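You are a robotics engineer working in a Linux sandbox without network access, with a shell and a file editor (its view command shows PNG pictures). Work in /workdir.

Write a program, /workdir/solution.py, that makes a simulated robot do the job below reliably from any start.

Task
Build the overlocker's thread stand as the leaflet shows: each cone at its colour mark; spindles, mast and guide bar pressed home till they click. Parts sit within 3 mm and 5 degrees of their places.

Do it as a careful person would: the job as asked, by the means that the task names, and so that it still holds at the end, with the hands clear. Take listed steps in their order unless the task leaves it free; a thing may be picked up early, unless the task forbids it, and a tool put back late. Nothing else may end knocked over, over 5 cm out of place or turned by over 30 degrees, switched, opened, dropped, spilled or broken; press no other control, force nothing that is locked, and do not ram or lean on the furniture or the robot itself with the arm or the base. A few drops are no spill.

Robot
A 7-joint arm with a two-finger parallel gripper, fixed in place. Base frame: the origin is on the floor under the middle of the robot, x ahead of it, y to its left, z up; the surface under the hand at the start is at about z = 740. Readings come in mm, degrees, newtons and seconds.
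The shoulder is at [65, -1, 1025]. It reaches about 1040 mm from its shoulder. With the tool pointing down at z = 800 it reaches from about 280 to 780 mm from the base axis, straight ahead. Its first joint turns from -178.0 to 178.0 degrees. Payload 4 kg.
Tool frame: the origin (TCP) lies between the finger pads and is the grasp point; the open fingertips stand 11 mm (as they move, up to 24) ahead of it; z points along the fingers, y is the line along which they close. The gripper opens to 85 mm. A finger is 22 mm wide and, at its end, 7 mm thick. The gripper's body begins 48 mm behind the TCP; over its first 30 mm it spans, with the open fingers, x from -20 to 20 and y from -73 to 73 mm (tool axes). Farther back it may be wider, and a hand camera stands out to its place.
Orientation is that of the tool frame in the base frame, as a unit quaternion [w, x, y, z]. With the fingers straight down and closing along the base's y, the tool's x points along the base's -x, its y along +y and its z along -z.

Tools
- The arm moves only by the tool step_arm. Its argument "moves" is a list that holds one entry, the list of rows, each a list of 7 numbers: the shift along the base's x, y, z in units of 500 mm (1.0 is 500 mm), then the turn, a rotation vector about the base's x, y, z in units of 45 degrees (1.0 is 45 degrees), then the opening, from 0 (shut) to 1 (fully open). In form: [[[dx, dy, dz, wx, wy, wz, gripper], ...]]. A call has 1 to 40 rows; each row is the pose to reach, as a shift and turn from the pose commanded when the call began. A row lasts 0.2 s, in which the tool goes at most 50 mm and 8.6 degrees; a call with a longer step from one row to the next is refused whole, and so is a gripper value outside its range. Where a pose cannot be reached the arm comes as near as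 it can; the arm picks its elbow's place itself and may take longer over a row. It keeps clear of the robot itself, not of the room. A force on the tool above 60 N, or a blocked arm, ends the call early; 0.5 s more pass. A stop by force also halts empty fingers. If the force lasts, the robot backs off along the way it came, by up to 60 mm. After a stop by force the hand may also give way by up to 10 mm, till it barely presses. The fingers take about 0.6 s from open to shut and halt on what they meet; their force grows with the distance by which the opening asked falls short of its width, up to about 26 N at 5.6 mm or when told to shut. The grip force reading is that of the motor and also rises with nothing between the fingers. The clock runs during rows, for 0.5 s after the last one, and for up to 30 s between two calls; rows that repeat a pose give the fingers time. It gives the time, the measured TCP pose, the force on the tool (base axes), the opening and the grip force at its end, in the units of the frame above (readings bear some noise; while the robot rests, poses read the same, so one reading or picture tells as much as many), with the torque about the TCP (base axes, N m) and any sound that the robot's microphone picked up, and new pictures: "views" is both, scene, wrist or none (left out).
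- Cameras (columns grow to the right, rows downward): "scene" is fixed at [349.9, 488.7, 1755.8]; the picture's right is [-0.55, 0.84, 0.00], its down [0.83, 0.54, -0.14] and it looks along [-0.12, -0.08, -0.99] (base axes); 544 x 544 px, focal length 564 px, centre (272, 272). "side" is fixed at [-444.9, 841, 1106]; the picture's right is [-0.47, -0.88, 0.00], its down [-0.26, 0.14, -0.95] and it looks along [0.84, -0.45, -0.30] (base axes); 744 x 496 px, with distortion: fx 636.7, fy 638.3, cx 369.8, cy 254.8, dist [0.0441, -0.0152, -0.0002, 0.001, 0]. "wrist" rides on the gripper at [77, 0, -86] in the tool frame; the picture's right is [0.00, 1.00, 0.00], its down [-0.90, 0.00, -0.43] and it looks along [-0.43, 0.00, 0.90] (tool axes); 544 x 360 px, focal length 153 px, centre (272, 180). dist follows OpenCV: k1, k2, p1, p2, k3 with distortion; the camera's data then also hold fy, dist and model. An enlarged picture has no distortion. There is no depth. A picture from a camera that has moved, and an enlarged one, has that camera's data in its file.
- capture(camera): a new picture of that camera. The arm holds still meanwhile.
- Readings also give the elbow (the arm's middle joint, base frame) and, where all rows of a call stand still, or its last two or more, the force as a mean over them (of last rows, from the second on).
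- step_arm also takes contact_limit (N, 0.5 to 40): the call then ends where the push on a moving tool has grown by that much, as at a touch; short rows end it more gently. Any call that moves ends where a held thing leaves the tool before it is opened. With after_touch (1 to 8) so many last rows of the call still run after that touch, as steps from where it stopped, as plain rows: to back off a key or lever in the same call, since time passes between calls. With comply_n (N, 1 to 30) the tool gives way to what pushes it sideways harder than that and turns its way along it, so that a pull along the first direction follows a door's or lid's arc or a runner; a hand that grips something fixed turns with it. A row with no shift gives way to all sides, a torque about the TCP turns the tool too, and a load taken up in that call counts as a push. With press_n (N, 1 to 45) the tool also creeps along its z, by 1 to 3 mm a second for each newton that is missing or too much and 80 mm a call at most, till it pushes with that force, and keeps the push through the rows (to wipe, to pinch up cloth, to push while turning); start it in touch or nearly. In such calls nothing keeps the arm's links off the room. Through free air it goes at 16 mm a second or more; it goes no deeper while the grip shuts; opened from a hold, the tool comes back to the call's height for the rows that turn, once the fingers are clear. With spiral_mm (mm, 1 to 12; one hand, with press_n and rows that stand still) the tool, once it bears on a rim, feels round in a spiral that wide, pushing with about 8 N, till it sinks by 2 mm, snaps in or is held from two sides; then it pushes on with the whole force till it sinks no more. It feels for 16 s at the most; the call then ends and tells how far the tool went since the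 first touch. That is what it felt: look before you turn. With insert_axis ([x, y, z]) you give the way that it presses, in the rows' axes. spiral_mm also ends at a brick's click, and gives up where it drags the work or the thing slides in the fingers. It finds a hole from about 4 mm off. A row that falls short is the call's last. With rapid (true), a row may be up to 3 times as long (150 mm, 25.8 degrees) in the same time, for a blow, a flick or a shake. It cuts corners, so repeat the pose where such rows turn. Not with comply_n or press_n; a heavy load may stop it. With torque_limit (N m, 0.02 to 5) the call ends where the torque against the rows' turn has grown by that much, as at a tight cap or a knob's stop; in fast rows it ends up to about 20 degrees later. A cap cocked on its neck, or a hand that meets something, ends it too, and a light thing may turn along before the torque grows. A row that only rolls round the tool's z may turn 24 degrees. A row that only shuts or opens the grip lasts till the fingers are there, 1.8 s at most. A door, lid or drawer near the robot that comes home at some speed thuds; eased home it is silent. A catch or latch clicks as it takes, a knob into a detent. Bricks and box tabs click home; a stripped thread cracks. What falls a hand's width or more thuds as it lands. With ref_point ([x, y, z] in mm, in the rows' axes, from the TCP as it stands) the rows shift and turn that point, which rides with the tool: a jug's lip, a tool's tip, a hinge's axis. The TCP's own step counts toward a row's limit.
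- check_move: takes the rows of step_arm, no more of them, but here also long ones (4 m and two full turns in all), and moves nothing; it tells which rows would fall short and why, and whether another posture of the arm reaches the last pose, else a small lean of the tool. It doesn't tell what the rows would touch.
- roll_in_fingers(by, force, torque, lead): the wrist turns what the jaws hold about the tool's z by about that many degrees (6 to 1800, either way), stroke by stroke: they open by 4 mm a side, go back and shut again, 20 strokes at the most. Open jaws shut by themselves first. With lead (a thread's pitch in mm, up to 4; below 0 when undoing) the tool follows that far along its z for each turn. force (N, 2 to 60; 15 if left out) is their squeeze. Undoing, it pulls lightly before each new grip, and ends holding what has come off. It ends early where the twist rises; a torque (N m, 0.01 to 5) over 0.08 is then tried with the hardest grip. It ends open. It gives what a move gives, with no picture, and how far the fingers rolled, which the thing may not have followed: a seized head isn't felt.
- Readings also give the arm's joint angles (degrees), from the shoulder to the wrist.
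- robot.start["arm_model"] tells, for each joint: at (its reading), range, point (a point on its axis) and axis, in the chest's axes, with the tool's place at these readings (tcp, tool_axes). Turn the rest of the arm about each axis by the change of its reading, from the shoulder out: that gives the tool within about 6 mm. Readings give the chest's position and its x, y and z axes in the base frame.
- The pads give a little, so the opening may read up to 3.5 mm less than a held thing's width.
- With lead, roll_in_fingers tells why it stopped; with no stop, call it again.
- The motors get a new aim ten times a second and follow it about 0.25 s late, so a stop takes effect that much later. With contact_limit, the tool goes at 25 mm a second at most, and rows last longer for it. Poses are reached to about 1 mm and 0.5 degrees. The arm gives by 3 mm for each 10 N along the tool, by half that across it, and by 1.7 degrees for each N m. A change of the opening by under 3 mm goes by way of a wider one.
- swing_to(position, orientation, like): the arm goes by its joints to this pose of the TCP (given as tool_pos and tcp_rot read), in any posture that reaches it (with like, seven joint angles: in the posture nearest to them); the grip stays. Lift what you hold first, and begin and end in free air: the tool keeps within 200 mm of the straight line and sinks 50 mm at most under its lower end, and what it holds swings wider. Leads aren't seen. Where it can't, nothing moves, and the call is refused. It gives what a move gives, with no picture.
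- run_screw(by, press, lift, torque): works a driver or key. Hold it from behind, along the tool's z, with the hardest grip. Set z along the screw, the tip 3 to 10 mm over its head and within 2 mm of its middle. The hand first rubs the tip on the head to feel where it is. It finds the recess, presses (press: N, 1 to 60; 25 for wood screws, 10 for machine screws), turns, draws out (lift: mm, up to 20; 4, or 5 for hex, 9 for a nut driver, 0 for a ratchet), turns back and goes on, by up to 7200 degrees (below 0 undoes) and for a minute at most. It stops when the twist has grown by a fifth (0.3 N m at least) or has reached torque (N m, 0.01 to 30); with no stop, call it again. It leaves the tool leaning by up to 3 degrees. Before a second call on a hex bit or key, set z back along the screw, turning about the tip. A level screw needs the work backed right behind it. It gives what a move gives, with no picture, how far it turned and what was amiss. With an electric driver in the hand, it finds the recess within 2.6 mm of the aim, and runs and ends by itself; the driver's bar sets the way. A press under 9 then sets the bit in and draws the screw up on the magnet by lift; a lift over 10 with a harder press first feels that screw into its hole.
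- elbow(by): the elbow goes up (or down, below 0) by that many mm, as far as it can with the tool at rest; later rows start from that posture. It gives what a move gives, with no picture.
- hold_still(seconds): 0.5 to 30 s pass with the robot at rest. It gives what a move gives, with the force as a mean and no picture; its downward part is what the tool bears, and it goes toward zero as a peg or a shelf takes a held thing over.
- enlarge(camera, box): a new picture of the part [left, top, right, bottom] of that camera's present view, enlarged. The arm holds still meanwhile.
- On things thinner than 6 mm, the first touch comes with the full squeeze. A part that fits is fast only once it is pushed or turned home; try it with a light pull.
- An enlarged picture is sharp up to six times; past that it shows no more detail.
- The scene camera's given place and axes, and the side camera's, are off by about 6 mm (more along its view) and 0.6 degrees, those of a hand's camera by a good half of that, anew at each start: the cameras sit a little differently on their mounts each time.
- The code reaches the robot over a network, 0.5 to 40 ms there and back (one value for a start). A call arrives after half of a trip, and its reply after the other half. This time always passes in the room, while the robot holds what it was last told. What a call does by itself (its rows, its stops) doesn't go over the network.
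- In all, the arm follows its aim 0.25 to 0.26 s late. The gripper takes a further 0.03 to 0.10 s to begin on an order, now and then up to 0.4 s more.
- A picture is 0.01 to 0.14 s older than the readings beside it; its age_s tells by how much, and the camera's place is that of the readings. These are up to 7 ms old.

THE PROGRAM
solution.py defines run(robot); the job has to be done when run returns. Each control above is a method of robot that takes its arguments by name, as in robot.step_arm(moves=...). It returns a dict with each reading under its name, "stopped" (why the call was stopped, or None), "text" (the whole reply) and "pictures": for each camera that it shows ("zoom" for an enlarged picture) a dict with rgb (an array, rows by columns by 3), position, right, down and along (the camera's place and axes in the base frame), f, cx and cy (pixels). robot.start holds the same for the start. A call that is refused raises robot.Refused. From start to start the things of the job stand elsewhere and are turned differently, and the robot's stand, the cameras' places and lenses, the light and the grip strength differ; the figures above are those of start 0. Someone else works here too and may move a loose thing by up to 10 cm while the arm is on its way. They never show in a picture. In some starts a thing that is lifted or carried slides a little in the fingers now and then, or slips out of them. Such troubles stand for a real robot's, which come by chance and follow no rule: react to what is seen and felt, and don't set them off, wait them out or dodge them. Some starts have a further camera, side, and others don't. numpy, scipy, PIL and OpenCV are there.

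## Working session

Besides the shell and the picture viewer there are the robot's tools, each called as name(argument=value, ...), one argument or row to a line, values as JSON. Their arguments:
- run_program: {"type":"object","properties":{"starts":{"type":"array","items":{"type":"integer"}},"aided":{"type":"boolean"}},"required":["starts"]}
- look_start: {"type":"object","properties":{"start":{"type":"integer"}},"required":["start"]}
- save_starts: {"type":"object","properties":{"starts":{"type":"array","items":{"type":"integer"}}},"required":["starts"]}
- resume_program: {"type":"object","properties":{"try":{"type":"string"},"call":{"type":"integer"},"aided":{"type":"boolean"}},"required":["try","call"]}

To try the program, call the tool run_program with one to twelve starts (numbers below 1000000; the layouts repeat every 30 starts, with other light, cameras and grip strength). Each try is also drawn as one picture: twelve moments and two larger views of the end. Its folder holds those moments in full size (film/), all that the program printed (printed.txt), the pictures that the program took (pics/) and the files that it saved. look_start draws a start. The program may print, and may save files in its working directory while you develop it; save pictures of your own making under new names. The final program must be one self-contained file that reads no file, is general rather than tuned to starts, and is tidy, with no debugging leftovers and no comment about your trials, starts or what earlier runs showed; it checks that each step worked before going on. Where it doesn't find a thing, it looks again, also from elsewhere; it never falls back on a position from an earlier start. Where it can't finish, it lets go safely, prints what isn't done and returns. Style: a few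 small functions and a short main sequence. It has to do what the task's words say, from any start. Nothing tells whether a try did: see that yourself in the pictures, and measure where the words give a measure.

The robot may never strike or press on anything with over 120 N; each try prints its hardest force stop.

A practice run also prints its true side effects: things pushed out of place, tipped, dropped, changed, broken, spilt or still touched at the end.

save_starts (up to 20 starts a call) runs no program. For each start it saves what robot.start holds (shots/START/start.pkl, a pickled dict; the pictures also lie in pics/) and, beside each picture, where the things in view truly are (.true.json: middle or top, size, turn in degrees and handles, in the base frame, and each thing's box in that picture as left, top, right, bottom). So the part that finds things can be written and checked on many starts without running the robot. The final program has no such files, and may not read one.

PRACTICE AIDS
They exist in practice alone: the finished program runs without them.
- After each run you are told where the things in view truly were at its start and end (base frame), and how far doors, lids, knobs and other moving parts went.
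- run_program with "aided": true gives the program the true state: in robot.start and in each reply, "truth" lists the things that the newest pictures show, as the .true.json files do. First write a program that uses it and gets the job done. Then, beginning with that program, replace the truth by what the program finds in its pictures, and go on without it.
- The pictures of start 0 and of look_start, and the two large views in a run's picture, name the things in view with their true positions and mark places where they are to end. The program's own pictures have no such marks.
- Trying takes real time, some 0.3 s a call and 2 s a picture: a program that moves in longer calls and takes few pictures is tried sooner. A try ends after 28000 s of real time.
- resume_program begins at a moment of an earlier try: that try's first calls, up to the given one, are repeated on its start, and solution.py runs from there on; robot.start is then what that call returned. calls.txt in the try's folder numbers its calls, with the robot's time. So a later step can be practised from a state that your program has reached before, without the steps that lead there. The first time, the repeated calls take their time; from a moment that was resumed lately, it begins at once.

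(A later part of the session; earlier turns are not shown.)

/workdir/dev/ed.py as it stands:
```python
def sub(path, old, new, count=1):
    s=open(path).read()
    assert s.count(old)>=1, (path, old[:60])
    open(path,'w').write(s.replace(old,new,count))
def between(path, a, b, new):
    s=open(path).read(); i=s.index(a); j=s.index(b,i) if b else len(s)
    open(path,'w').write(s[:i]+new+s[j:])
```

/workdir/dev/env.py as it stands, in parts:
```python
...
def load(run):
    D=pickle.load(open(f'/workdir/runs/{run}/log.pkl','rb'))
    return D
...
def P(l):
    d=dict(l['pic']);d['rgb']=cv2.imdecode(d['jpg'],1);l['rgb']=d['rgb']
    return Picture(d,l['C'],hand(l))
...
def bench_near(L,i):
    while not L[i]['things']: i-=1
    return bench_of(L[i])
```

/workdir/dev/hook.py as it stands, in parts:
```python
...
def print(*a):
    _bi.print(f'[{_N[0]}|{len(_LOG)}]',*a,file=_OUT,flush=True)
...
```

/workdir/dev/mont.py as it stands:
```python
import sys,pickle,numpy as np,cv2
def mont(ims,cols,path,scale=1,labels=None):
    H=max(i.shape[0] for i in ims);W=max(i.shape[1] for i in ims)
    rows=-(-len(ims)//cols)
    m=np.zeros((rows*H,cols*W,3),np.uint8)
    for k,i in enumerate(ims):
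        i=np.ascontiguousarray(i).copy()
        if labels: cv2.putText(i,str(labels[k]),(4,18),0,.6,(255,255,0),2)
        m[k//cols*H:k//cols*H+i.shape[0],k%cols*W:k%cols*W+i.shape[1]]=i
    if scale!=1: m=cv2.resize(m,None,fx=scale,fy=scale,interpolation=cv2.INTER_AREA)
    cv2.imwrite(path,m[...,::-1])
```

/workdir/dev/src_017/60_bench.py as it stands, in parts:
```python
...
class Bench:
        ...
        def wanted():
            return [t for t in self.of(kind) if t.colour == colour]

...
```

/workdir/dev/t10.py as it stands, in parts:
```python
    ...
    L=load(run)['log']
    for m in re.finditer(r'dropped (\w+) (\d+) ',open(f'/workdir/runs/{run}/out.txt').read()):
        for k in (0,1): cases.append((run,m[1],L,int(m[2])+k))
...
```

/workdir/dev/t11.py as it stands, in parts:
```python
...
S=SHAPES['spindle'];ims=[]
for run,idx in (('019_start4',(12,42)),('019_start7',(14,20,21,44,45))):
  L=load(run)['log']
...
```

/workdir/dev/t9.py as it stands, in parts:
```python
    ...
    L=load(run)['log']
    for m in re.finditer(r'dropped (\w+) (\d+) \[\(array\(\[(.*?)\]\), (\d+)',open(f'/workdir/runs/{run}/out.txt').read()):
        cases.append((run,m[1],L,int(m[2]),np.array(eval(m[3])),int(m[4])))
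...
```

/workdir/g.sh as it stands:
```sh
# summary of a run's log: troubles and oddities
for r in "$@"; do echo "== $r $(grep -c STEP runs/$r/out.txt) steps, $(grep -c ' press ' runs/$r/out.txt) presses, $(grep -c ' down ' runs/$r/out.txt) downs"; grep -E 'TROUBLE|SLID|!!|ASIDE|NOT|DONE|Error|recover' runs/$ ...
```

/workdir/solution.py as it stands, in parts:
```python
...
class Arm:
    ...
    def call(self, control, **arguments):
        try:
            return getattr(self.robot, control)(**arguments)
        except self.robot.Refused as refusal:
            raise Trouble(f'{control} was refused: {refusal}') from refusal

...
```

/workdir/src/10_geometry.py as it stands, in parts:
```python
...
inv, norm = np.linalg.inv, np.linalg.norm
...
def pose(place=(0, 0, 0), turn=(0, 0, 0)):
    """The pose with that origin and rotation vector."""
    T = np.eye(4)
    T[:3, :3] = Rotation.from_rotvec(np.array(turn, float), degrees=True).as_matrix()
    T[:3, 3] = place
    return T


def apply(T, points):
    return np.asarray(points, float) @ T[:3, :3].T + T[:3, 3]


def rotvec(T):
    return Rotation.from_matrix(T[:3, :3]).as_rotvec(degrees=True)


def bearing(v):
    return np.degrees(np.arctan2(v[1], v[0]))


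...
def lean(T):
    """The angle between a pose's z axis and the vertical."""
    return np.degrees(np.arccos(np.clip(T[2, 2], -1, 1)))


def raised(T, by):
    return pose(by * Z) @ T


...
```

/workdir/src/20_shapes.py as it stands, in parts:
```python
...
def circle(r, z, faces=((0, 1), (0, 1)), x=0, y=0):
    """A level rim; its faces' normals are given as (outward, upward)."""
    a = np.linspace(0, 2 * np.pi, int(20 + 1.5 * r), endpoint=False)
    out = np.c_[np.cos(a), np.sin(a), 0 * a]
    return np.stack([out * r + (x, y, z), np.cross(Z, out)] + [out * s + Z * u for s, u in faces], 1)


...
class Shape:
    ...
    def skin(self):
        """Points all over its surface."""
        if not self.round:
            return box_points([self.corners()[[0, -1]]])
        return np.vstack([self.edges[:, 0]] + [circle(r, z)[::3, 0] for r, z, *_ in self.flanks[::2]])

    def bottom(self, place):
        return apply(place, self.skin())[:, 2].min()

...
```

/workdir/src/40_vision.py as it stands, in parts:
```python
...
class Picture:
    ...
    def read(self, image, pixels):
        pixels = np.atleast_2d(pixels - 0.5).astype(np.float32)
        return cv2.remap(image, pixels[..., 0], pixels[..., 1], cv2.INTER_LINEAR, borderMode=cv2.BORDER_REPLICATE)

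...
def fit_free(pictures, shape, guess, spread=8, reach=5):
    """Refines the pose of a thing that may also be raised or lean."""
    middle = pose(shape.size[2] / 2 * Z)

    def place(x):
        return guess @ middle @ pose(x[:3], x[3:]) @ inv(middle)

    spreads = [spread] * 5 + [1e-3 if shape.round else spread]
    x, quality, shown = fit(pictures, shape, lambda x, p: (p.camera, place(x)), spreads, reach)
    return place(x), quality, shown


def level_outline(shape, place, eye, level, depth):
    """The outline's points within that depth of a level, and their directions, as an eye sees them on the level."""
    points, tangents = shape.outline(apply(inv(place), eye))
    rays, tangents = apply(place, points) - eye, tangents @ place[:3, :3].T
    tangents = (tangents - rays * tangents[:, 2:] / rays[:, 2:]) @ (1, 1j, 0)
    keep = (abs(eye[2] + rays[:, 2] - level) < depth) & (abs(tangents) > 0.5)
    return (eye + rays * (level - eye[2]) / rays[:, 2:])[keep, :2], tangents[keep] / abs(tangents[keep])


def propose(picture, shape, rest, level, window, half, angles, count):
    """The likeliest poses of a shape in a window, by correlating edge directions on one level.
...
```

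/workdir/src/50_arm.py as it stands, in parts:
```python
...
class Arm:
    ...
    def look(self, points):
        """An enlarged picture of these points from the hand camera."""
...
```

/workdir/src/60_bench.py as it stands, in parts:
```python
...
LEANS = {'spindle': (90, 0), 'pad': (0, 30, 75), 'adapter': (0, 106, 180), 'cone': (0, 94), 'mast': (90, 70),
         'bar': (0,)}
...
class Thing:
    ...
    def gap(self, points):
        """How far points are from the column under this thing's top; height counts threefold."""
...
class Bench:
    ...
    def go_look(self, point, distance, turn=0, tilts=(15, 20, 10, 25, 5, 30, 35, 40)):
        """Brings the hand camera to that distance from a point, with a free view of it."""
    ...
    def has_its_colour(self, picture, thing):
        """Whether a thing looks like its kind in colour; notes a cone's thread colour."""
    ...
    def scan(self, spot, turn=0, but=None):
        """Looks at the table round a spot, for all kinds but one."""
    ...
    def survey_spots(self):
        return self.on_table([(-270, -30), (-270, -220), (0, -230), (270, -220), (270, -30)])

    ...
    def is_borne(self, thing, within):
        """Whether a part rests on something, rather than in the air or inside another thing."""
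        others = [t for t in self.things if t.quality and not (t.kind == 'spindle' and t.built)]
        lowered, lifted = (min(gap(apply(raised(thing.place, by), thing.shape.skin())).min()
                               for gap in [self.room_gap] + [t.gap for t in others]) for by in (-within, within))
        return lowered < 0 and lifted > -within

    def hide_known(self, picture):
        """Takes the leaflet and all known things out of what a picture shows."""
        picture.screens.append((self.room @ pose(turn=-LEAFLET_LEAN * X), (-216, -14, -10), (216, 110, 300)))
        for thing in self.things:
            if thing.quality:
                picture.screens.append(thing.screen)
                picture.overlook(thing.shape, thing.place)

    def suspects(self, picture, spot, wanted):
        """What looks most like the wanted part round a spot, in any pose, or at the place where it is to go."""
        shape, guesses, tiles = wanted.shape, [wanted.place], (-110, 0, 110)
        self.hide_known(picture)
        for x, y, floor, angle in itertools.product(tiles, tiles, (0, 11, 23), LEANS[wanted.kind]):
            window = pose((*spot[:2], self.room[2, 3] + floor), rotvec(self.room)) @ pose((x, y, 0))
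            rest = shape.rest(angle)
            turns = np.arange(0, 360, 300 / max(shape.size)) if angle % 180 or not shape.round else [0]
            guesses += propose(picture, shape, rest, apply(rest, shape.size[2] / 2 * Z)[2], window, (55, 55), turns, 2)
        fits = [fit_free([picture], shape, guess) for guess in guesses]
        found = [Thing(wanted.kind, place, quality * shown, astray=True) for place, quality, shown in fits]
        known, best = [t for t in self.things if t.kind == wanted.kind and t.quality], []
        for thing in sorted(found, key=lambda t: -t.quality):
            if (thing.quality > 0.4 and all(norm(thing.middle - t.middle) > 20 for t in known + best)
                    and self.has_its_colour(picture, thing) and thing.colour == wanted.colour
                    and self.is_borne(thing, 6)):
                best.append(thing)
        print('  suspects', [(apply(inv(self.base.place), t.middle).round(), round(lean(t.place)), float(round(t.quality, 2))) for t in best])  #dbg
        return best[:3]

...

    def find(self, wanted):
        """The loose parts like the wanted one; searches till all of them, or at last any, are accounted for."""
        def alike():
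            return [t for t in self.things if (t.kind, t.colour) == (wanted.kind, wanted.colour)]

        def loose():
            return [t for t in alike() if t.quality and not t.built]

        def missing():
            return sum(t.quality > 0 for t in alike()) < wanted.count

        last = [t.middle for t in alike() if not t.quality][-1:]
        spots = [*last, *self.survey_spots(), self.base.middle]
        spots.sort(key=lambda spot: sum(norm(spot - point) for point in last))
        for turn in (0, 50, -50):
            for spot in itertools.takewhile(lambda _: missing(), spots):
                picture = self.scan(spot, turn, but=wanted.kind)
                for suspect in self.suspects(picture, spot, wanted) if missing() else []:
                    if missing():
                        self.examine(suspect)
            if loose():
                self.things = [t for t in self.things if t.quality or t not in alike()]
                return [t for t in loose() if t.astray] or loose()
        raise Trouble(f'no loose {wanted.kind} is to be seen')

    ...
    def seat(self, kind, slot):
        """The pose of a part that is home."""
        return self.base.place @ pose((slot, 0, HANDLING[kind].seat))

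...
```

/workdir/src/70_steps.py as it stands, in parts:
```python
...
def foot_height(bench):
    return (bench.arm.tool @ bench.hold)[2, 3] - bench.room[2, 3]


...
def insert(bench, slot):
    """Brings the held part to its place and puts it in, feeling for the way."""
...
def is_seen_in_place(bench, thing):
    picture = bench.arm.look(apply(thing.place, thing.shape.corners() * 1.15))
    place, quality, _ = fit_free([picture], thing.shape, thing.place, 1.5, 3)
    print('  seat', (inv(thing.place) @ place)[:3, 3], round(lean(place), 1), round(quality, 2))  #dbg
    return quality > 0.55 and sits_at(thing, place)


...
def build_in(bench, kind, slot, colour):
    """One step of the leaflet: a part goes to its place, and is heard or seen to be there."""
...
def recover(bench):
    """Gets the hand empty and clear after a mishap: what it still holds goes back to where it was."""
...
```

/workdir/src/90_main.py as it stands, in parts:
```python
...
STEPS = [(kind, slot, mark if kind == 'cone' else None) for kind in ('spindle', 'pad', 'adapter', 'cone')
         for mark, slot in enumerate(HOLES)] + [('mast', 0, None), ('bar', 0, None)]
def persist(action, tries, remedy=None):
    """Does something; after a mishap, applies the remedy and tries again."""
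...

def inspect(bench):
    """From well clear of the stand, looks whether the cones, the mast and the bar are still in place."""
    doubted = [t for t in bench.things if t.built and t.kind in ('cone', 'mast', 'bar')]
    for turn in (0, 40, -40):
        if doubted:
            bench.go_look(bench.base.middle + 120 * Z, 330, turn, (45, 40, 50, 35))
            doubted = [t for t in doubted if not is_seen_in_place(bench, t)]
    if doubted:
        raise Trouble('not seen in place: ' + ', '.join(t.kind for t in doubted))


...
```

```bash
cd /workdir; python3 - <<'EOF'
import sys;sys.path.insert(0,'dev')
from ed import *
f='src/60_bench.py'
between(f,'    def suspects(','    def find(','''    def candidates(self, pictures, wanted, spots, half):
        """What could be the wanted part, in any pose round these spots or where it is to go; the likeliest first."""
        shape, guesses = wanted.shape, [wanted.place]
        for spot, floor, angle in itertools.product(spots, (0, 11, 23), LEANS[wanted.kind]):
            window, rest = pose((*spot[:2], self.room[2, 3] + floor), rotvec(self.room)), shape.rest(angle)
            turns = np.arange(0, 360, 300 / max(shape.size)) if angle % 180 or not shape.round else [0]
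            level = apply(rest, shape.size[2] / 2 * Z)[2]
            guesses += [guess for p in pictures for guess in propose(p, shape, rest, level, window, half, turns, 2)]
        fits = [fit_free(pictures, shape, guess) for guess in guesses]
        found = [Thing(wanted.kind, place, quality * min(1, shown + 0.15), astray=True) for place, quality, shown in fits]
        known = [t for t in self.things if t.kind == wanted.kind and t.quality]
        for thing in sorted(found, key=lambda t: -t.quality):
            if (thing.quality > 0.4 and all(norm(thing.middle - t.middle) > 20 for t in known)
                    and any(self.has_its_colour(p, thing) for p in pictures) and thing.colour == wanted.colour
                    and self.is_borne(thing, 6)):
                known.append(thing)
                yield thing

    def suspects(self, picture, spot, wanted):
        """The few points round a spot at which a scan shows something new that is like the wanted part."""
        self.hide_known(picture)
        tiles = [spot + self.room[:3, :2] @ shift for shift in itertools.product((-110, 0, 110), repeat=2)]
        found = list(itertools.islice(self.candidates([picture], wanted, tiles, (55, 55)), 4))
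        print('  suspects', [(apply(inv(self.base.place), t.middle).round(), round(lean(t.place)), float(round(t.quality, 2))) for t in found])  #dbg
        return [thing.middle for thing in found]

    def examine(self, point, wanted):
        """Looks closely at a point from two sides, and notes the wanted part if it is there."""
        pictures = []
        for turn in (-45, 45):
            self.go_look(point, 180, turn, (30, 35, 25, 40, 20, 15, 45))
            pictures.append(self.arm.look(point + circle(max(wanted.shape.size) / 2 + 25, 0)[:, 0]))
        thing = next(self.candidates(pictures, wanted, [point], (35, 35)), None)
        print('  examine', thing and (apply(inv(self.base.place), thing.middle), round(lean(thing.place), 1), round(bearing((inv(self.base.place) @ thing.place)[:3, 2])), round(thing.quality, 2)))  #dbg
        if thing and thing.quality > 0.6:
            self.put_on_floor(thing)
            self.things.append(thing)

    def put_on_floor(self, thing):
        """Rids a freely measured pose of the small errors in lean and height."""
        place = thing.place
        if lean(place) < 4:
            place = pose(place[:3, 3], bearing(place[:3, 0]) * Z)
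        floors = [t.top for t in self.things if t.quality and t.gap(apply(place, thing.shape.skin())).min() < 9]
        step = min(np.r_[self.room[2, 3], floors] - thing.shape.bottom(place), key=abs)
        thing.place = raised(place, step if abs(step) < 3 else 0)

''')
between(f,'        last = [t.middle','            if loose():','''        last, examined = [t.middle for t in alike() if not t.quality][-1:], []
        spots = [*last, *self.survey_spots(), self.base.middle]
        spots.sort(key=lambda spot: sum(norm(spot - point) for point in last))
        for turn in (0, 50, -50):
            for spot in itertools.takewhile(lambda _: missing(), spots):
                picture = self.scan(spot, turn, but=wanted.kind)
                for point in self.suspects(picture, spot, wanted) if missing() else []:
                    if missing() and all(norm(point - before) > 15 for before in examined):
                        examined.append(point)
                        self.examine(point, wanted)
''')
EOF
cd dev; cat > t12.py <<'EOF'
from env import *
import re
rng=np.random.default_rng(0)
for run in ('019_start4','019_start7'):
    L=load(run)['log']
    for m in re.finditer(r'dropped (\w+) (\d+) \[\(array\(\[(.*?)\]\), (\d+)',open(f'/workdir/runs/{run}/out.txt').read()):
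        kind,i,c=m[1],int(m[2]),np.array(eval(m[3]));b=bench_near(L,i);B=b.base.place
        tr=[np.array(t['centre']) for t in L[i]['truth']]
        b.things=[t for t in b.things if t.kind in('base','block','mast','bar') or any(norm(t.middle-c)<4 for c in tr)]
        t0=time.time();F=list(b.candidates([P(L[i+2]),P(L[i+3])],Thing(kind,b.seat(kind,124),colour=0 if kind=='cone' else None),[apply(B,c+rng.uniform(-15,15,3))],(35,35)))
        if F: b.put_on_floor(F[0])
        print(run[-1],kind,i,c,m[4],round(time.time()-t0,1),[((apply(inv(B),t.middle)-c).round(1),round(lean(t.place)),float(round(t.quality,2))) for t in F])
EOF
python3 t12.py | sed 's/array//g; s/  */ /g; s/[][()]//g; s/\.,/,/g'
```

```text
4 spindle 12  98.73 -27.94 29.52 90 1.7  0.2, 0.8, -2. , 97, 0.6, -31. , -6.6, -5.1, 93, 0.53
4 spindle 18  98.73 -27.94 29.52 90 1.6  3.5, -6.9, 0.8, 88, 0.66, -30.4, -6.6, -6.6, 92, 0.62
4 adapter 24  92.62 -152.81 17.52 106 1.7  0.1, 0.5, -0.5, 106, 0.88
4 pad 30 -97.56 -33.49 28.52 0 1.9  0.6, 1.1, -0.5, 0, 0.97
4 cone 36 -137.65 -96.21 23.52 94 1.8 0.3, 0.6, 0.4, 96, 0.79
4 spindle 42 -59.68 23.29 29.52 90 1.8  0.3, 2.4, -3.3, 84, 0.63
4 cone 48 -137.65 -96.21 23.52 94 1.8  0. , -0.1, 0.4, 96, 0.72
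4 cone 56 -137.65 -96.21 23.52 94 2.6  0.3, -0.1, 0.3, 96, 0.72,  -9.2, -14.2, 22.3, 94, 0.41
4 pad 62 -95.53 -32.56 28.52 0 2.5  0.7, 0.7, -0.5, 0, 0.95
7 spindle 14  95.11 -32.45 29.25 90 1.7 -1.8, 0.4, -0.3, 90, 0.72, 36.3, -3. , 2.1, 85, 0.6
7 spindle 20  95.11 -32.45 29.25 90 1.8 -1.7, 0.3, 0. , 89, 0.81
7 pad 32 -102.45 -30.55 28.25 0 1.7 -1.5, -0.2, -0.2, 0, 0.97
7 cone 38 -218.52 -78.84 22.25 94 1.5 -1.8, -0.4, 1.3, 95, 0.73
7 spindle 44  95.11 -32.45 29.25 90 1.7 -1.9, 0.2, 0.6, 92, 0.63
7 pad 55 -102.45 -30.55 28.25 0 1.7 -1.7, 0.4, -0.2, 0, 0.98
```

```bash
cd /workdir; python3 - <<'EOF'
import sys;sys.path.insert(0,'dev')
from ed import *
f='src/60_bench.py'
between(f,'        thing = next(self.candidates(pictures','    def put_on_floor','''        for thing in itertools.islice(self.candidates(pictures, wanted, [point], (35, 35)), 2):
            thing.place, thing.quality, shown = polish(pictures, thing.shape, thing.place)
            print('  examine', apply(inv(self.base.place), thing.middle), round(lean(thing.place), 1), round(bearing((inv(self.base.place) @ thing.place)[:3, 2])), round(thing.quality, 2), round(shown, 2))  #dbg
            if thing.quality > 0.62 and shown > 0.6 and self.is_borne(thing, 3):
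                self.put_on_floor(thing)
                return self.things.append(thing)

''')
sub('src/40_vision.py','def level_outline(','''def polish(pictures, shape, place):
    """The best of many free fits started round a pose, since glints and shadows can trap a single one."""
    middle, best = pose(shape.size[2] / 2 * Z), (place, 0, 0)
    for x in np.random.default_rng(0).uniform(-1, 1, (80, 6)) * (3, 3, 9, 6, 4, 0):
        attempt = fit_free(pictures, shape, best[0] @ middle @ pose(x[:3], x[3:]) @ inv(middle), reach=3)
        best = max(best, attempt, key=lambda found: found[1])
    return best


def level_outline(''')
EOF
cd dev; python3 - <<'EOF'
s=open('t12.py').read()
s=s.replace("t0=time.time();F=","t0=time.time();ps=[P(L[i+2]),P(L[i+3])];F=").replace("        if F: b.put","        for t in F[:2]: t.place,t.quality,_=polish(ps,t.shape,t.place)\n        if 0: b.put")
open('t12.py','w').write(s)
EOF
python3 t12.py | sed 's/array//g; s/  */ /g; s/[][()]//g; s/\.,/,/g'
```

```text
4 spindle 12  98.73 -27.94 29.52 90 7.4 0.3, 1. , 0.1, 90, 0.82, -29.7, -6.8, -4.3, 90, 0.59
4 spindle 18  98.73 -27.94 29.52 90 9.2 0.1, 1. , 0.1, 89, 0.85, -44.7, -6. , -7.8, 98, 0.7
4 adapter 24  92.62 -152.81 17.52 106 5.8 0.1, 0.5, 0.4, 106, 0.89
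4 pad 30 -97.56 -33.49 28.52 0 6.1  0.5, 1.1, -0. , 1, 0.98
4 cone 36 -137.65 -96.21 23.52 94 8.6 0.3, 0.6, 0.3, 96, 0.78
4 spindle 42 -59.68 23.29 29.52 90 6.9 0.3, 1. , 0.7, 89, 0.85
4 cone 48 -137.65 -96.21 23.52 94 11.2  0.1, -0.1, 1.6, 96, 0.71
4 cone 56 -137.65 -96.21 23.52 94 15.5  0.3, -0. , 1.3, 96, 0.74, 0.4, 0.3, 0.9, 96, 0.73
4 pad 62 -95.53 -32.56 28.52 0 10.5 0.6, 0.8, 0.1, 1, 0.95
7 spindle 14  95.11 -32.45 29.25 90 11.0 -1.9, 0.4, 0.4, 90, 0.74, 45.3, -3. , 1.8, 73, 0.74
7 spindle 20  95.11 -32.45 29.25 90 10.4 -1.7, 0.3, 0.7, 89, 0.83
7 pad 32 -102.45 -30.55 28.25 0 6.3 -1.4, -0.1, -0. , 1, 0.97
7 cone 38 -218.52 -78.84 22.25 94 7.0 -1.9, -0.4, 1.5, 95, 0.74
7 spindle 44  95.11 -32.45 29.25 90 7.1 -1.4, -0.3, 0.9, 90, 0.81
7 pad 55 -102.45 -30.55 28.25 0 8.3 -1.7, 0.3, -1. , 1, 0.98
```

```bash
cd /workdir; python3 - <<'EOF'
import sys;sys.path.insert(0,'dev')
from ed import *
f='src/60_bench.py'
between(f,'        for thing in itertools.islice(self.candidates(pictures','    def put_on_floor','''        found = list(itertools.islice(self.candidates(pictures, wanted, [point], (35, 35)), 2))
        for thing in found:
            thing.place, thing.quality = polish(pictures, thing.shape, thing.place)
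            print('  examine', apply(inv(self.base.place), thing.middle), round(lean(thing.place), 1), round(bearing((inv(self.base.place) @ thing.place)[:3, 2])), round(thing.quality, 2), self.is_borne(thing, 3))  #dbg
        for thing in sorted(found, key=lambda t: -t.quality):
            if thing.quality > 0.62 and self.is_borne(thing, 3):
                self.put_on_floor(thing)
                self.things.append(thing)
                return

''')
sub(f,"Thing(wanted.kind, place, quality * min(1, shown + 0.15), astray=True) for place, quality, shown in fits]","Thing(wanted.kind, place, quality, astray=True) for place, quality in fits]")
f='src/40_vision.py'
sub(f,'''    """Refines the pose of a thing that may also be raised or lean."""''','''    """Refines the pose of a thing that may also be raised or lean; the quality is less if much of it is hidden."""''')
sub(f,'''spreads, reach)
    return place(x), quality, shown
''','''spreads, reach)
    return place(x), quality * min(1, shown + 0.2)
''')
sub(f,"(place, 0, 0)\n","(place, 0)\n")
sub('src/70_steps.py',"place, quality, _ = fit_free(","place, quality = fit_free(")
EOF
cat > dev/e2.py <<'EOF'
LIMIT=900
def prepare(b,left):
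    arm=b.arm;rng=np.random.default_rng(int(abs(b.base.place[0,3])*10)+SEED);armed=[0];call=arm.call
    def dropping(control,**k):
        if control=='step_arm' and armed[0] and b.held and len(k['moves'][0])>7 and 'contact_limit' not in k and foot_height(b)>15:
            rows=k['moves'][0];r=int(rng.integers(1,len(rows)-1));armed[0]-=1
            if armed[0]==0:
                k['moves']=[rows[:r]+[[*row[:6],min(1,(arm.width+10)/85)] for row in rows[r:r+2]]]
                call(control,**k);rep=dict(call(control,moves=[[[0,0,0,0,0,0,min(1,(arm.width+10)/85)]]*2+[[0]*7]*6],views='wrist'));rep['stopped']='emulated';print('DROP',b.held.kind,r,len(rows),apply(inv(b.base.place),rep['tool_pos']))
                return rep
        return call(control,**k)
    arm.call=dropping
    for group in GROUPS:
        for i in group:
            armed[0]=int(rng.choice([1,1,1,2])) if i>=0 else 0
            try: persist(lambda:build_in(b,*STEPS[abs(i)%18]),5,lambda:recover(b))
            except Trouble as t:
                print('GAVE UP',t);recover(b);break
    return []
SEED=0;GROUPS=[(0,4,8,12),(3,7,11,15),(16,17)]
EOF
sed -i 's/^def inspect(bench):/def inspect(bench):/' src/90_main.py; sed -i "s/'TROUBLE|SLID|/'DROP|GAVE|Stopped|built|TROUBLE|SLID|/" g.sh; sh mk.sh dev/e2.py; python3 -m pyflakes solution.py 2>/dev/null | head
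```

```text
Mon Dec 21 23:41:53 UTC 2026
```

run_program(
  starts=[10,11],
  aided=true,
)

```text
start 10: the program ran to its end; ended at 953 s after 456 calls; force stops 0; side effects: none; picture: runs/020_start10/film.png
truly, at the start (base frame, mm): thread stand base middle [430.0, 575.0, 752.0], turned -47.0 degrees; felt pad middle [78.0, 655.0, 744.0], turned -53.0 degrees; cone adapter middle [230.0, 634.0, 757.0], turned -87.0 degrees; yellow thread cone middle [628.0, 356.0, 794.0], turned -114.0 degrees; felt pad middle [165.0, 577.0, 744.0], turned -36.0 degrees; cone adapter middle [372.0, 503.0, 757.0], turned 144.0 degrees; red thread cone middle [193.0, 790.0, 794.0], turned 134.0 degrees; felt pad middle [135.0, 735.0, 744.0], turned 106.0 degrees; cone adapter middle [508.0, 374.0, 757.0], turned -120.0 degrees; black thread cone middle [270.0, 741.0, 794.0], turned -140.0 degrees; felt pad middle [272.0, 859.0, 744.0], turned 114.0 degrees; cone adapter middle [299.0, 588.0, 757.0], turned 31.0 degrees; white thread cone middle [592.0, 442.0, 794.0], turned 138.0 degrees; spindle middle [450.0, 293.0, 781.0], turned 135.0 degrees; spindle middle [484.0, 327.0, 781.0], turned 135.0 degrees; spindle middle [484.0, 260.0, 781.0], turned 135.0 degrees
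truly, at the end (base frame, mm): thread stand base middle [430.0, 575.0, 752.0], turned -47.0 degrees; felt pad middle [78.0, 655.0, 744.0], turned -53.0 degrees; cone adapter middle [218.0, 637.0, 757.0], turned -85.0 degrees; yellow thread cone middle [333.0, 545.0, 763.0], turned -135.0 degrees; felt pad middle [165.0, 577.0, 744.0], turned -36.0 degrees; cone adapter middle [146.0, 658.0, 757.0], turned 113.0 degrees; red thread cone middle [193.0, 790.0, 794.0], turned 134.0 degrees; felt pad middle [135.0, 735.0, 744.0], turned 106.0 degrees; cone adapter middle [508.0, 374.0, 757.0], turned -120.0 degrees; black thread cone middle [270.0, 741.0, 794.0], turned -140.0 degrees; felt pad middle [272.0, 859.0, 744.0], turned 114.0 degrees; cone adapter middle [259.0, 651.0, 757.0], turned 58.0 degrees; white thread cone middle [344.0, 375.0, 794.0], turned 114.0 degrees; spindle middle [384.0, 452.0, 745.0], turned 37.0 degrees; spindle middle [484.0, 327.0, 781.0], turned 135.0 degrees; spindle middle [484.0, 260.0, 781.0], turned 135.0 degrees

start 11: the program ran to its end; ended at 1586 s after 579 calls; force stops 0; side effects: none; picture: runs/020_start11/film.png
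truly, at the start (base frame, mm): thread stand base middle [309.0, 566.0, 752.0], turned -46.0 degrees; felt pad middle [-49.0, 629.0, 744.0], turned -80.0 degrees; cone adapter middle [172.0, 552.0, 757.0], turned 170.0 degrees; yellow thread cone middle [438.0, 341.0, 794.0], turned 145.0 degrees; felt pad middle [17.0, 548.0, 744.0], turned 138.0 degrees; cone adapter middle [237.0, 503.0, 757.0], turned 129.0 degrees; red thread cone middle [102.0, 783.0, 794.0], turned 167.0 degrees; felt pad middle [38.0, 725.0, 744.0], turned -115.0 degrees; cone adapter middle [479.0, 402.0, 757.0], turned 100.0 degrees; black thread cone middle [185.0, 814.0, 794.0], turned 34.0 degrees; felt pad middle [93.0, 652.0, 744.0], turned -11.0 degrees; cone adapter middle [582.0, 382.0, 757.0], turned -12.0 degrees; white thread cone middle [338.0, 392.0, 794.0], turned 126.0 degrees; spindle middle [344.0, 258.0, 781.0], turned 135.0 degrees; spindle middle [378.0, 292.0, 781.0], turned 135.0 degrees; spindle middle [378.0, 224.0, 781.0], turned 135.0 degrees
truly, at the end (base frame, mm): thread stand base middle [309.0, 566.0, 752.0], turned -46.0 degrees; felt pad middle [-49.0, 629.0, 744.0], turned -80.0 degrees; cone adapter middle [223.0, 655.0, 789.0], turned 136.0 degrees; yellow thread cone middle [222.0, 654.0, 826.0], turned -157.0 degrees; felt pad middle [17.0, 548.0, 744.0], turned 138.0 degrees; cone adapter middle [237.0, 503.0, 757.0], turned 129.0 degrees; red thread cone middle [288.0, 459.0, 794.0], turned 83.0 degrees; felt pad middle [224.0, 655.0, 768.0], turned -176.0 degrees; cone adapter middle [479.0, 402.0, 757.0], turned 100.0 degrees; black thread cone middle [185.0, 814.0, 794.0], turned 34.0 degrees; felt pad middle [94.0, 653.0, 744.0], turned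 -13.0 degrees; cone adapter middle [582.0, 382.0, 757.0], turned -12.0 degrees; white thread cone middle [338.0, 392.0, 794.0], turned 126.0 degrees; spindle middle [223.0, 655.0, 789.0], turned -146.0 degrees; spindle middle [295.0, 249.0, 745.0], turned 124.0 degrees; spindle middle [378.0, 224.0, 781.0], turned 135.0 degrees
```

```bash
cd /workdir; cat > h.sh <<'EOF'
# compact log
grep -vE '  base|joints|  down|STRAIGHTEN|leaflet|  recover|  gripped|heard: thud$' runs/$1/out.txt | sed 's/array//g; s/np.float64//g; s/  */ /g; s/[()]//g; s/\.,/,/g' | sed -E "s/(STEP '[a-z]*', [-0-9]*).*/\1/" | cut -c1-${W:-200} | sed -n "${2:-1},${3:-999}p"
EOF
sh h.sh 020_start10
```

```text
[23|10] STEP 'spindle', -124
[23|10] pick spindle [ 219.32 -177.92 41. ] tilt 15 twist 0 w 10 14 room 12
[27|12] aim spindle 0.79 [-0.5 -0.21 0. ]
[38|12] DROP spindle 6 14 [ 28.42 -138.48 203.05]
[38|12] TROUBLE the fingers are empty
[40|12] truth after spindle ['spindle', [ 58, -115, 5.], 90, 'spindle', [ 217, -130, 41.], 0, 'spindle', [ 266, -176, 41.], 0]
[40|12] STEP 'spindle', -124
[42|13] suspects [[ 58, -115, 5.], 89, 0.55, [ 156, -206, 36.], 2, 0.44]
[46|15] examine [ 58.16 -116.27 5.1 ] 89.3 -7 0.74 True
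[46|15] ASIDE adapter None [-255.69 -149.16 0. ] 0
[48|15] pick adapter [ 12.43 -91.57 17. ] tilt 15 twist 0 w 38 14 room 13
[52|17] aim adapter 1.01 [-0.04 -0.16 0. ]
[63|17] set down adapter -0.10063416989135021
[66|17] ASIDE cone 3 [-113.97 -204.98 0. ] 0
[66|17] pick cone [207.75 26.89 54. ] tilt 15 twist 0 w 44 14 room 16
[70|19] aim cone 0.69 [-0.01 -0.02 0. ]
[81|19] set down cone -0.1613220258312822
[84|19] ASIDE cone 3 [102.37 -78.51 0. ] 0
[84|19] pick cone [-113.97 -204.98 54. ] tilt 15 twist 0 w 44 14 room 86
[88|21] aim cone 0 [0. 0. 0.]
[88|21] TROUBLE the cone is no longer where it was
[90|21] STEP 'spindle', -124
[90|21] ASIDE cone 0 [-17.57 -82.07 0. ] 0
[90|21] pick cone [295.51 -5.86 54. ] tilt 15 twist 0 w 44 14 room 79
[94|23] aim cone 0.84 [-0.16 -0.34 0. ]
[105|23] set down cone 0.03359338740779094
[108|23] ASIDE cone 0 [282.3 -73.17 0. ] 0
[108|23] pick cone [-17.57 -82.07 54. ] tilt 15 twist 0 w 44 14 room 66
[112|25] aim cone 0.8 [ 0.03 -0.17 0. ]
[122|25] set down cone -0.24558687363230547
[125|25] ASIDE cone 0 [-17.57 -82.07 0. ] 0
[125|25] pick cone [282.3 -73.17 54. ] tilt 15 twist 0 w 44 14 room 42
[129|27] aim cone 0.82 [0.61 0.16 0. ]
[140|27] set down cone 0.771168618751858
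[143|27] ASIDE cone 0 [282.3 -73.17 0. ] 0
[143|27] pick cone [-17.57 -82.07 54. ] tilt 15 twist 0 w 44 14 room 66
[147|29] aim cone 0.8 [ 0.08 -0.13 0. ]
[158|29] set down cone 4.243161206184595
[161|29] TROUBLE the hand has no room to take the spindle
[163|29] STEP 'spindle', -124
[163|29] ASIDE cone 0 [-17.57 -82.07 0. ] 0
[163|29] pick cone [282.3 -73.17 54. ] tilt 15 twist 0 w 44 14 room 42
[167|31] aim cone 0.85 [-0.04 -0.37 0. ]
[178|31] set down cone -0.05036861866619802
[181|31] ASIDE cone 0 [282.3 -73.17 0. ] 0
[181|31] pick cone [-17.57 -82.07 54. ] tilt 15 twist 0 w 44 14 room 66
[185|33] aim cone 0.91 [-0.03 -0.35 0. ]
[196|33] set down cone -0.21023352505608273
[199|33] ASIDE cone 0 [-17.57 -82.07 0. ] 0
[199|33] pick cone [282.3 -73.17 54. ] tilt 15 twist 0 w 44 14 room 42
[203|35] aim cone 0.83 [ 0.28 -0.28 0. ]
[214|35] set down cone 0.04043998991664921
[217|35] ASIDE cone 0 [282.3 -73.17 0. ] 0
[217|35] pick cone [-17.57 -82.07 54. ] tilt 15 twist 0 w 44 14 room 66
[221|37] aim cone 0.85 [-0.15 -0.18 0. ]
[232|37] set down cone 0.17000587577081205
[235|37] TROUBLE the hand has no room to take the spindle
[237|37] STEP 'spindle', -124
[237|37] ASIDE cone 0 [-17.57 -82.07 0. ] 0
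[237|37] pick cone [282.3 -73.17 54. ] tilt 15 twist 0 w 44 14 room 42
[241|39] aim cone 0.79 [0.02 0.13 0. ]
[250|39] set down cone 0.16883705231134627
[253|39] ASIDE cone 0 [282.3 -73.17 0. ] 0
[253|39] pick cone [-17.57 -82.07 54. ] tilt 15 twist 0 w 44 14 room 66
[257|41] aim cone 0.82 [-0.36 -0.27 0. ]
[266|41] set down cone -0.18885614723490107
[269|41] ASIDE cone 0 [-17.57 -82.07 0. ] 0
[269|41] pick cone [282.3 -73.17 54. ] tilt 15 twist 0 w 44 14 room 42
[273|43] aim cone 0.84 [ 0.23 -0.44 0. ]
[284|43] set down cone -0.007558133461429861
[287|43] ASIDE cone 0 [282.3 -73.17 0. ] 0
[287|43] pick cone [-17.57 -82.07 54. ] tilt 15 twist 0 w 44 14 room 66
[291|45] aim cone 0.84 [-0.15 -0.41 0. ]
[300|45] set down cone -0.23677225385620204
[303|45] TROUBLE the hand has no room to take the spindle
[303|45] GAVE UP the hand has no room to take the spindle
[305|45] STEP 'spindle', 124
[305|45] ASIDE cone 0 [-17.57 -82.07 0. ] 0
[305|45] pick cone [282.3 -73.17 54. ] tilt 15 twist 0 w 44 14 room 42
[309|47] aim cone 0.79 [ 0.12 -0.06 0. ]
[320|47] DROP cone 10 16 [-17.19 -86.72 218.85]
[320|47] TROUBLE the fingers are empty
[322|47] truth after cone ['ead cone', [-45, -90, 23.], 94, 'ead cone', [-319, -24, 54.], 0, 'ead cone', [-231, -2, 54.], 0, 'ead cone', [-113, -205, 54.], 0, 'spindle', [ 58, -117, 5.], 90]
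[322|47] STEP 'spindle', 124
[322|47] TROUBLE the hand has no room to take the spindle
[324|47] STEP 'spindle', 124
[324|47] TROUBLE the hand has no room to take the spindle
[326|47] STEP 'spindle', 124
[326|47] TROUBLE the hand has no room to take the spindle
[328|47] STEP 'spindle', 124
[328|47] TROUBLE the hand has no room to take the spindle
[328|47] GAVE UP the hand has no room to take the spindle
[330|47] STEP 'mast', 0
[330|47] pick mast [ 66.65 -206.87 5. ] tilt -30 twist 73 w 14.0 14 room 6
[334|49] aim mast 0.91 [0.34 1.57 0. ]
[345|49] DROP mast 11 25 [ 37.99 -172.51 269.25]
[345|49] TROUBLE the fingers are empty
[347|49] truth after mast ['ead cone', [-45, -90, 23.], 94, 'spindle', [ 58, -117, 5.], 90]
[347|49] STEP 'mast', 0
[349|50] suspects [[ 7, -217, 3.], 90, 0.86, [ -58, -268, 4.], 90, 0.65, [ 2, -214, 55.], 68, 0.65, [ 165, -256, 48.], 70, 0.62]
[353|52] examine [ 3.48 -214.67 -0.93] 89.1 157 0.83 False
[353|52] examine [ 3.46 -214.58 -2.42] 90.0 157 0.83 False
[357|54] examine [ -42.47 -293.14 4.07] 92.6 176 0.4 False
[357|54] examine [ -41.98 -272.17 -5.77] 87.4 -178 0.45 False
[361|56] examine [ 8.8 -215.48 -3.49] 92.7 156 0.88 False
[361|56] examine [ -8.97 -213.46 41.97] 67.5 159 0.53 False
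[365|58] examine [ 173.29 -249.18 6.75] 92.2 -178 0.57 False
[366|58] !! step_arm out of reach, approached as far as the arm can: row 14 row 14: joint 1 at its end 1 is at the shoulder; short by 32.0 mm and 3.0 degrees
[367|58] TROUBLE the arm was stopped on its way
[369|58] STEP 'mast', 0
[371|59] suspects [[ 7, -217, 3.], 90, 0.81, [ 3, -215, 48.], 71, 0.69, [ 112, -258, 46.], 71, 0.57, [ -84, -269, 4.], 91, 0.53]
[375|61] examine [ 7.04 -215.32 4.57] 90.1 157 0.81 True
[375|61] examine [ 6.04 -216.23 4.51] 90.4 157 0.82 True
[375|61] ASIDE cone 3 [ 85.94 -199.05 0. ] 0
[375|61] pick cone [-112.61 -205.78 54. ] tilt 15 twist 0 w 44 14 room 80
[379|63] aim cone 0.63 [-0.41 -0.05 0. ]
[390|63] set down cone 0.15118196974106013
[395|63] pick mast [ 6.04 -216.23 6.64] tilt -30 twist 43 w 14.0 14 room 10
[399|65] aim mast 0.71 [-0.67 -1.28 0. ]
[407|65] !! step_arm out of reach, approached as far as the arm can: row 7 row 7: joint 6 at its end 1 is at the shoulder; short by 4.0 mm and 0.0 degrees
[407|65] TROUBLE the arm was stopped on its way
[409|65] set down mast 0.1999999999999318
[414|65] truth after mast ['ead cone', [-45, -90, 23.], 94, 'spindle', [ 58, -117, 5.], 90]
[414|65] STEP 'mast', 0
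[414|65] pick mast [ 6.81 -216.9 6.64] tilt -30 twist 42 w 14.0 14 room 10
[418|67] aim mast 0.67 [0. 0.89 0. ]
[428|67] !! step_arm out of reach, approached as far as the arm can: row 7 row 7: joint 6 at its end 1 is at the shoulder; short by 5.0 mm and 0.0 degrees
[428|67] TROUBLE the arm was stopped on its way
[430|67] set down mast -0.5276516566150349
[435|67] truth after mast ['ead cone', [-45, -90, 23.], 94, 'spindle', [ 58, -117, 5.], 90]
[435|67] STEP 'mast', 0
[435|67] pick mast [ 6.12 -216.4 6.64] tilt -30 twist 42 w 14.0 14 room 10
[439|69] aim mast 0.65 [-1.08 0.86 0. ]
[449|69] !! step_arm out of reach, approached as far as the arm can: row 7 row 7: joint 6 at its end 1 is at the shoulder; short by 5.0 mm and 1.0 degrees
[449|69] TROUBLE the arm was stopped on its way
[449|69] GAVE UP the arm was stopped on its way
[451|69] set down mast 0.20686566406993734
[456|69] truth after mast ['ead cone', [-45, -90, 23.], 94, 'spindle', [ 58, -117, 5.], 90]
[456|69] The thread stand is built.
```

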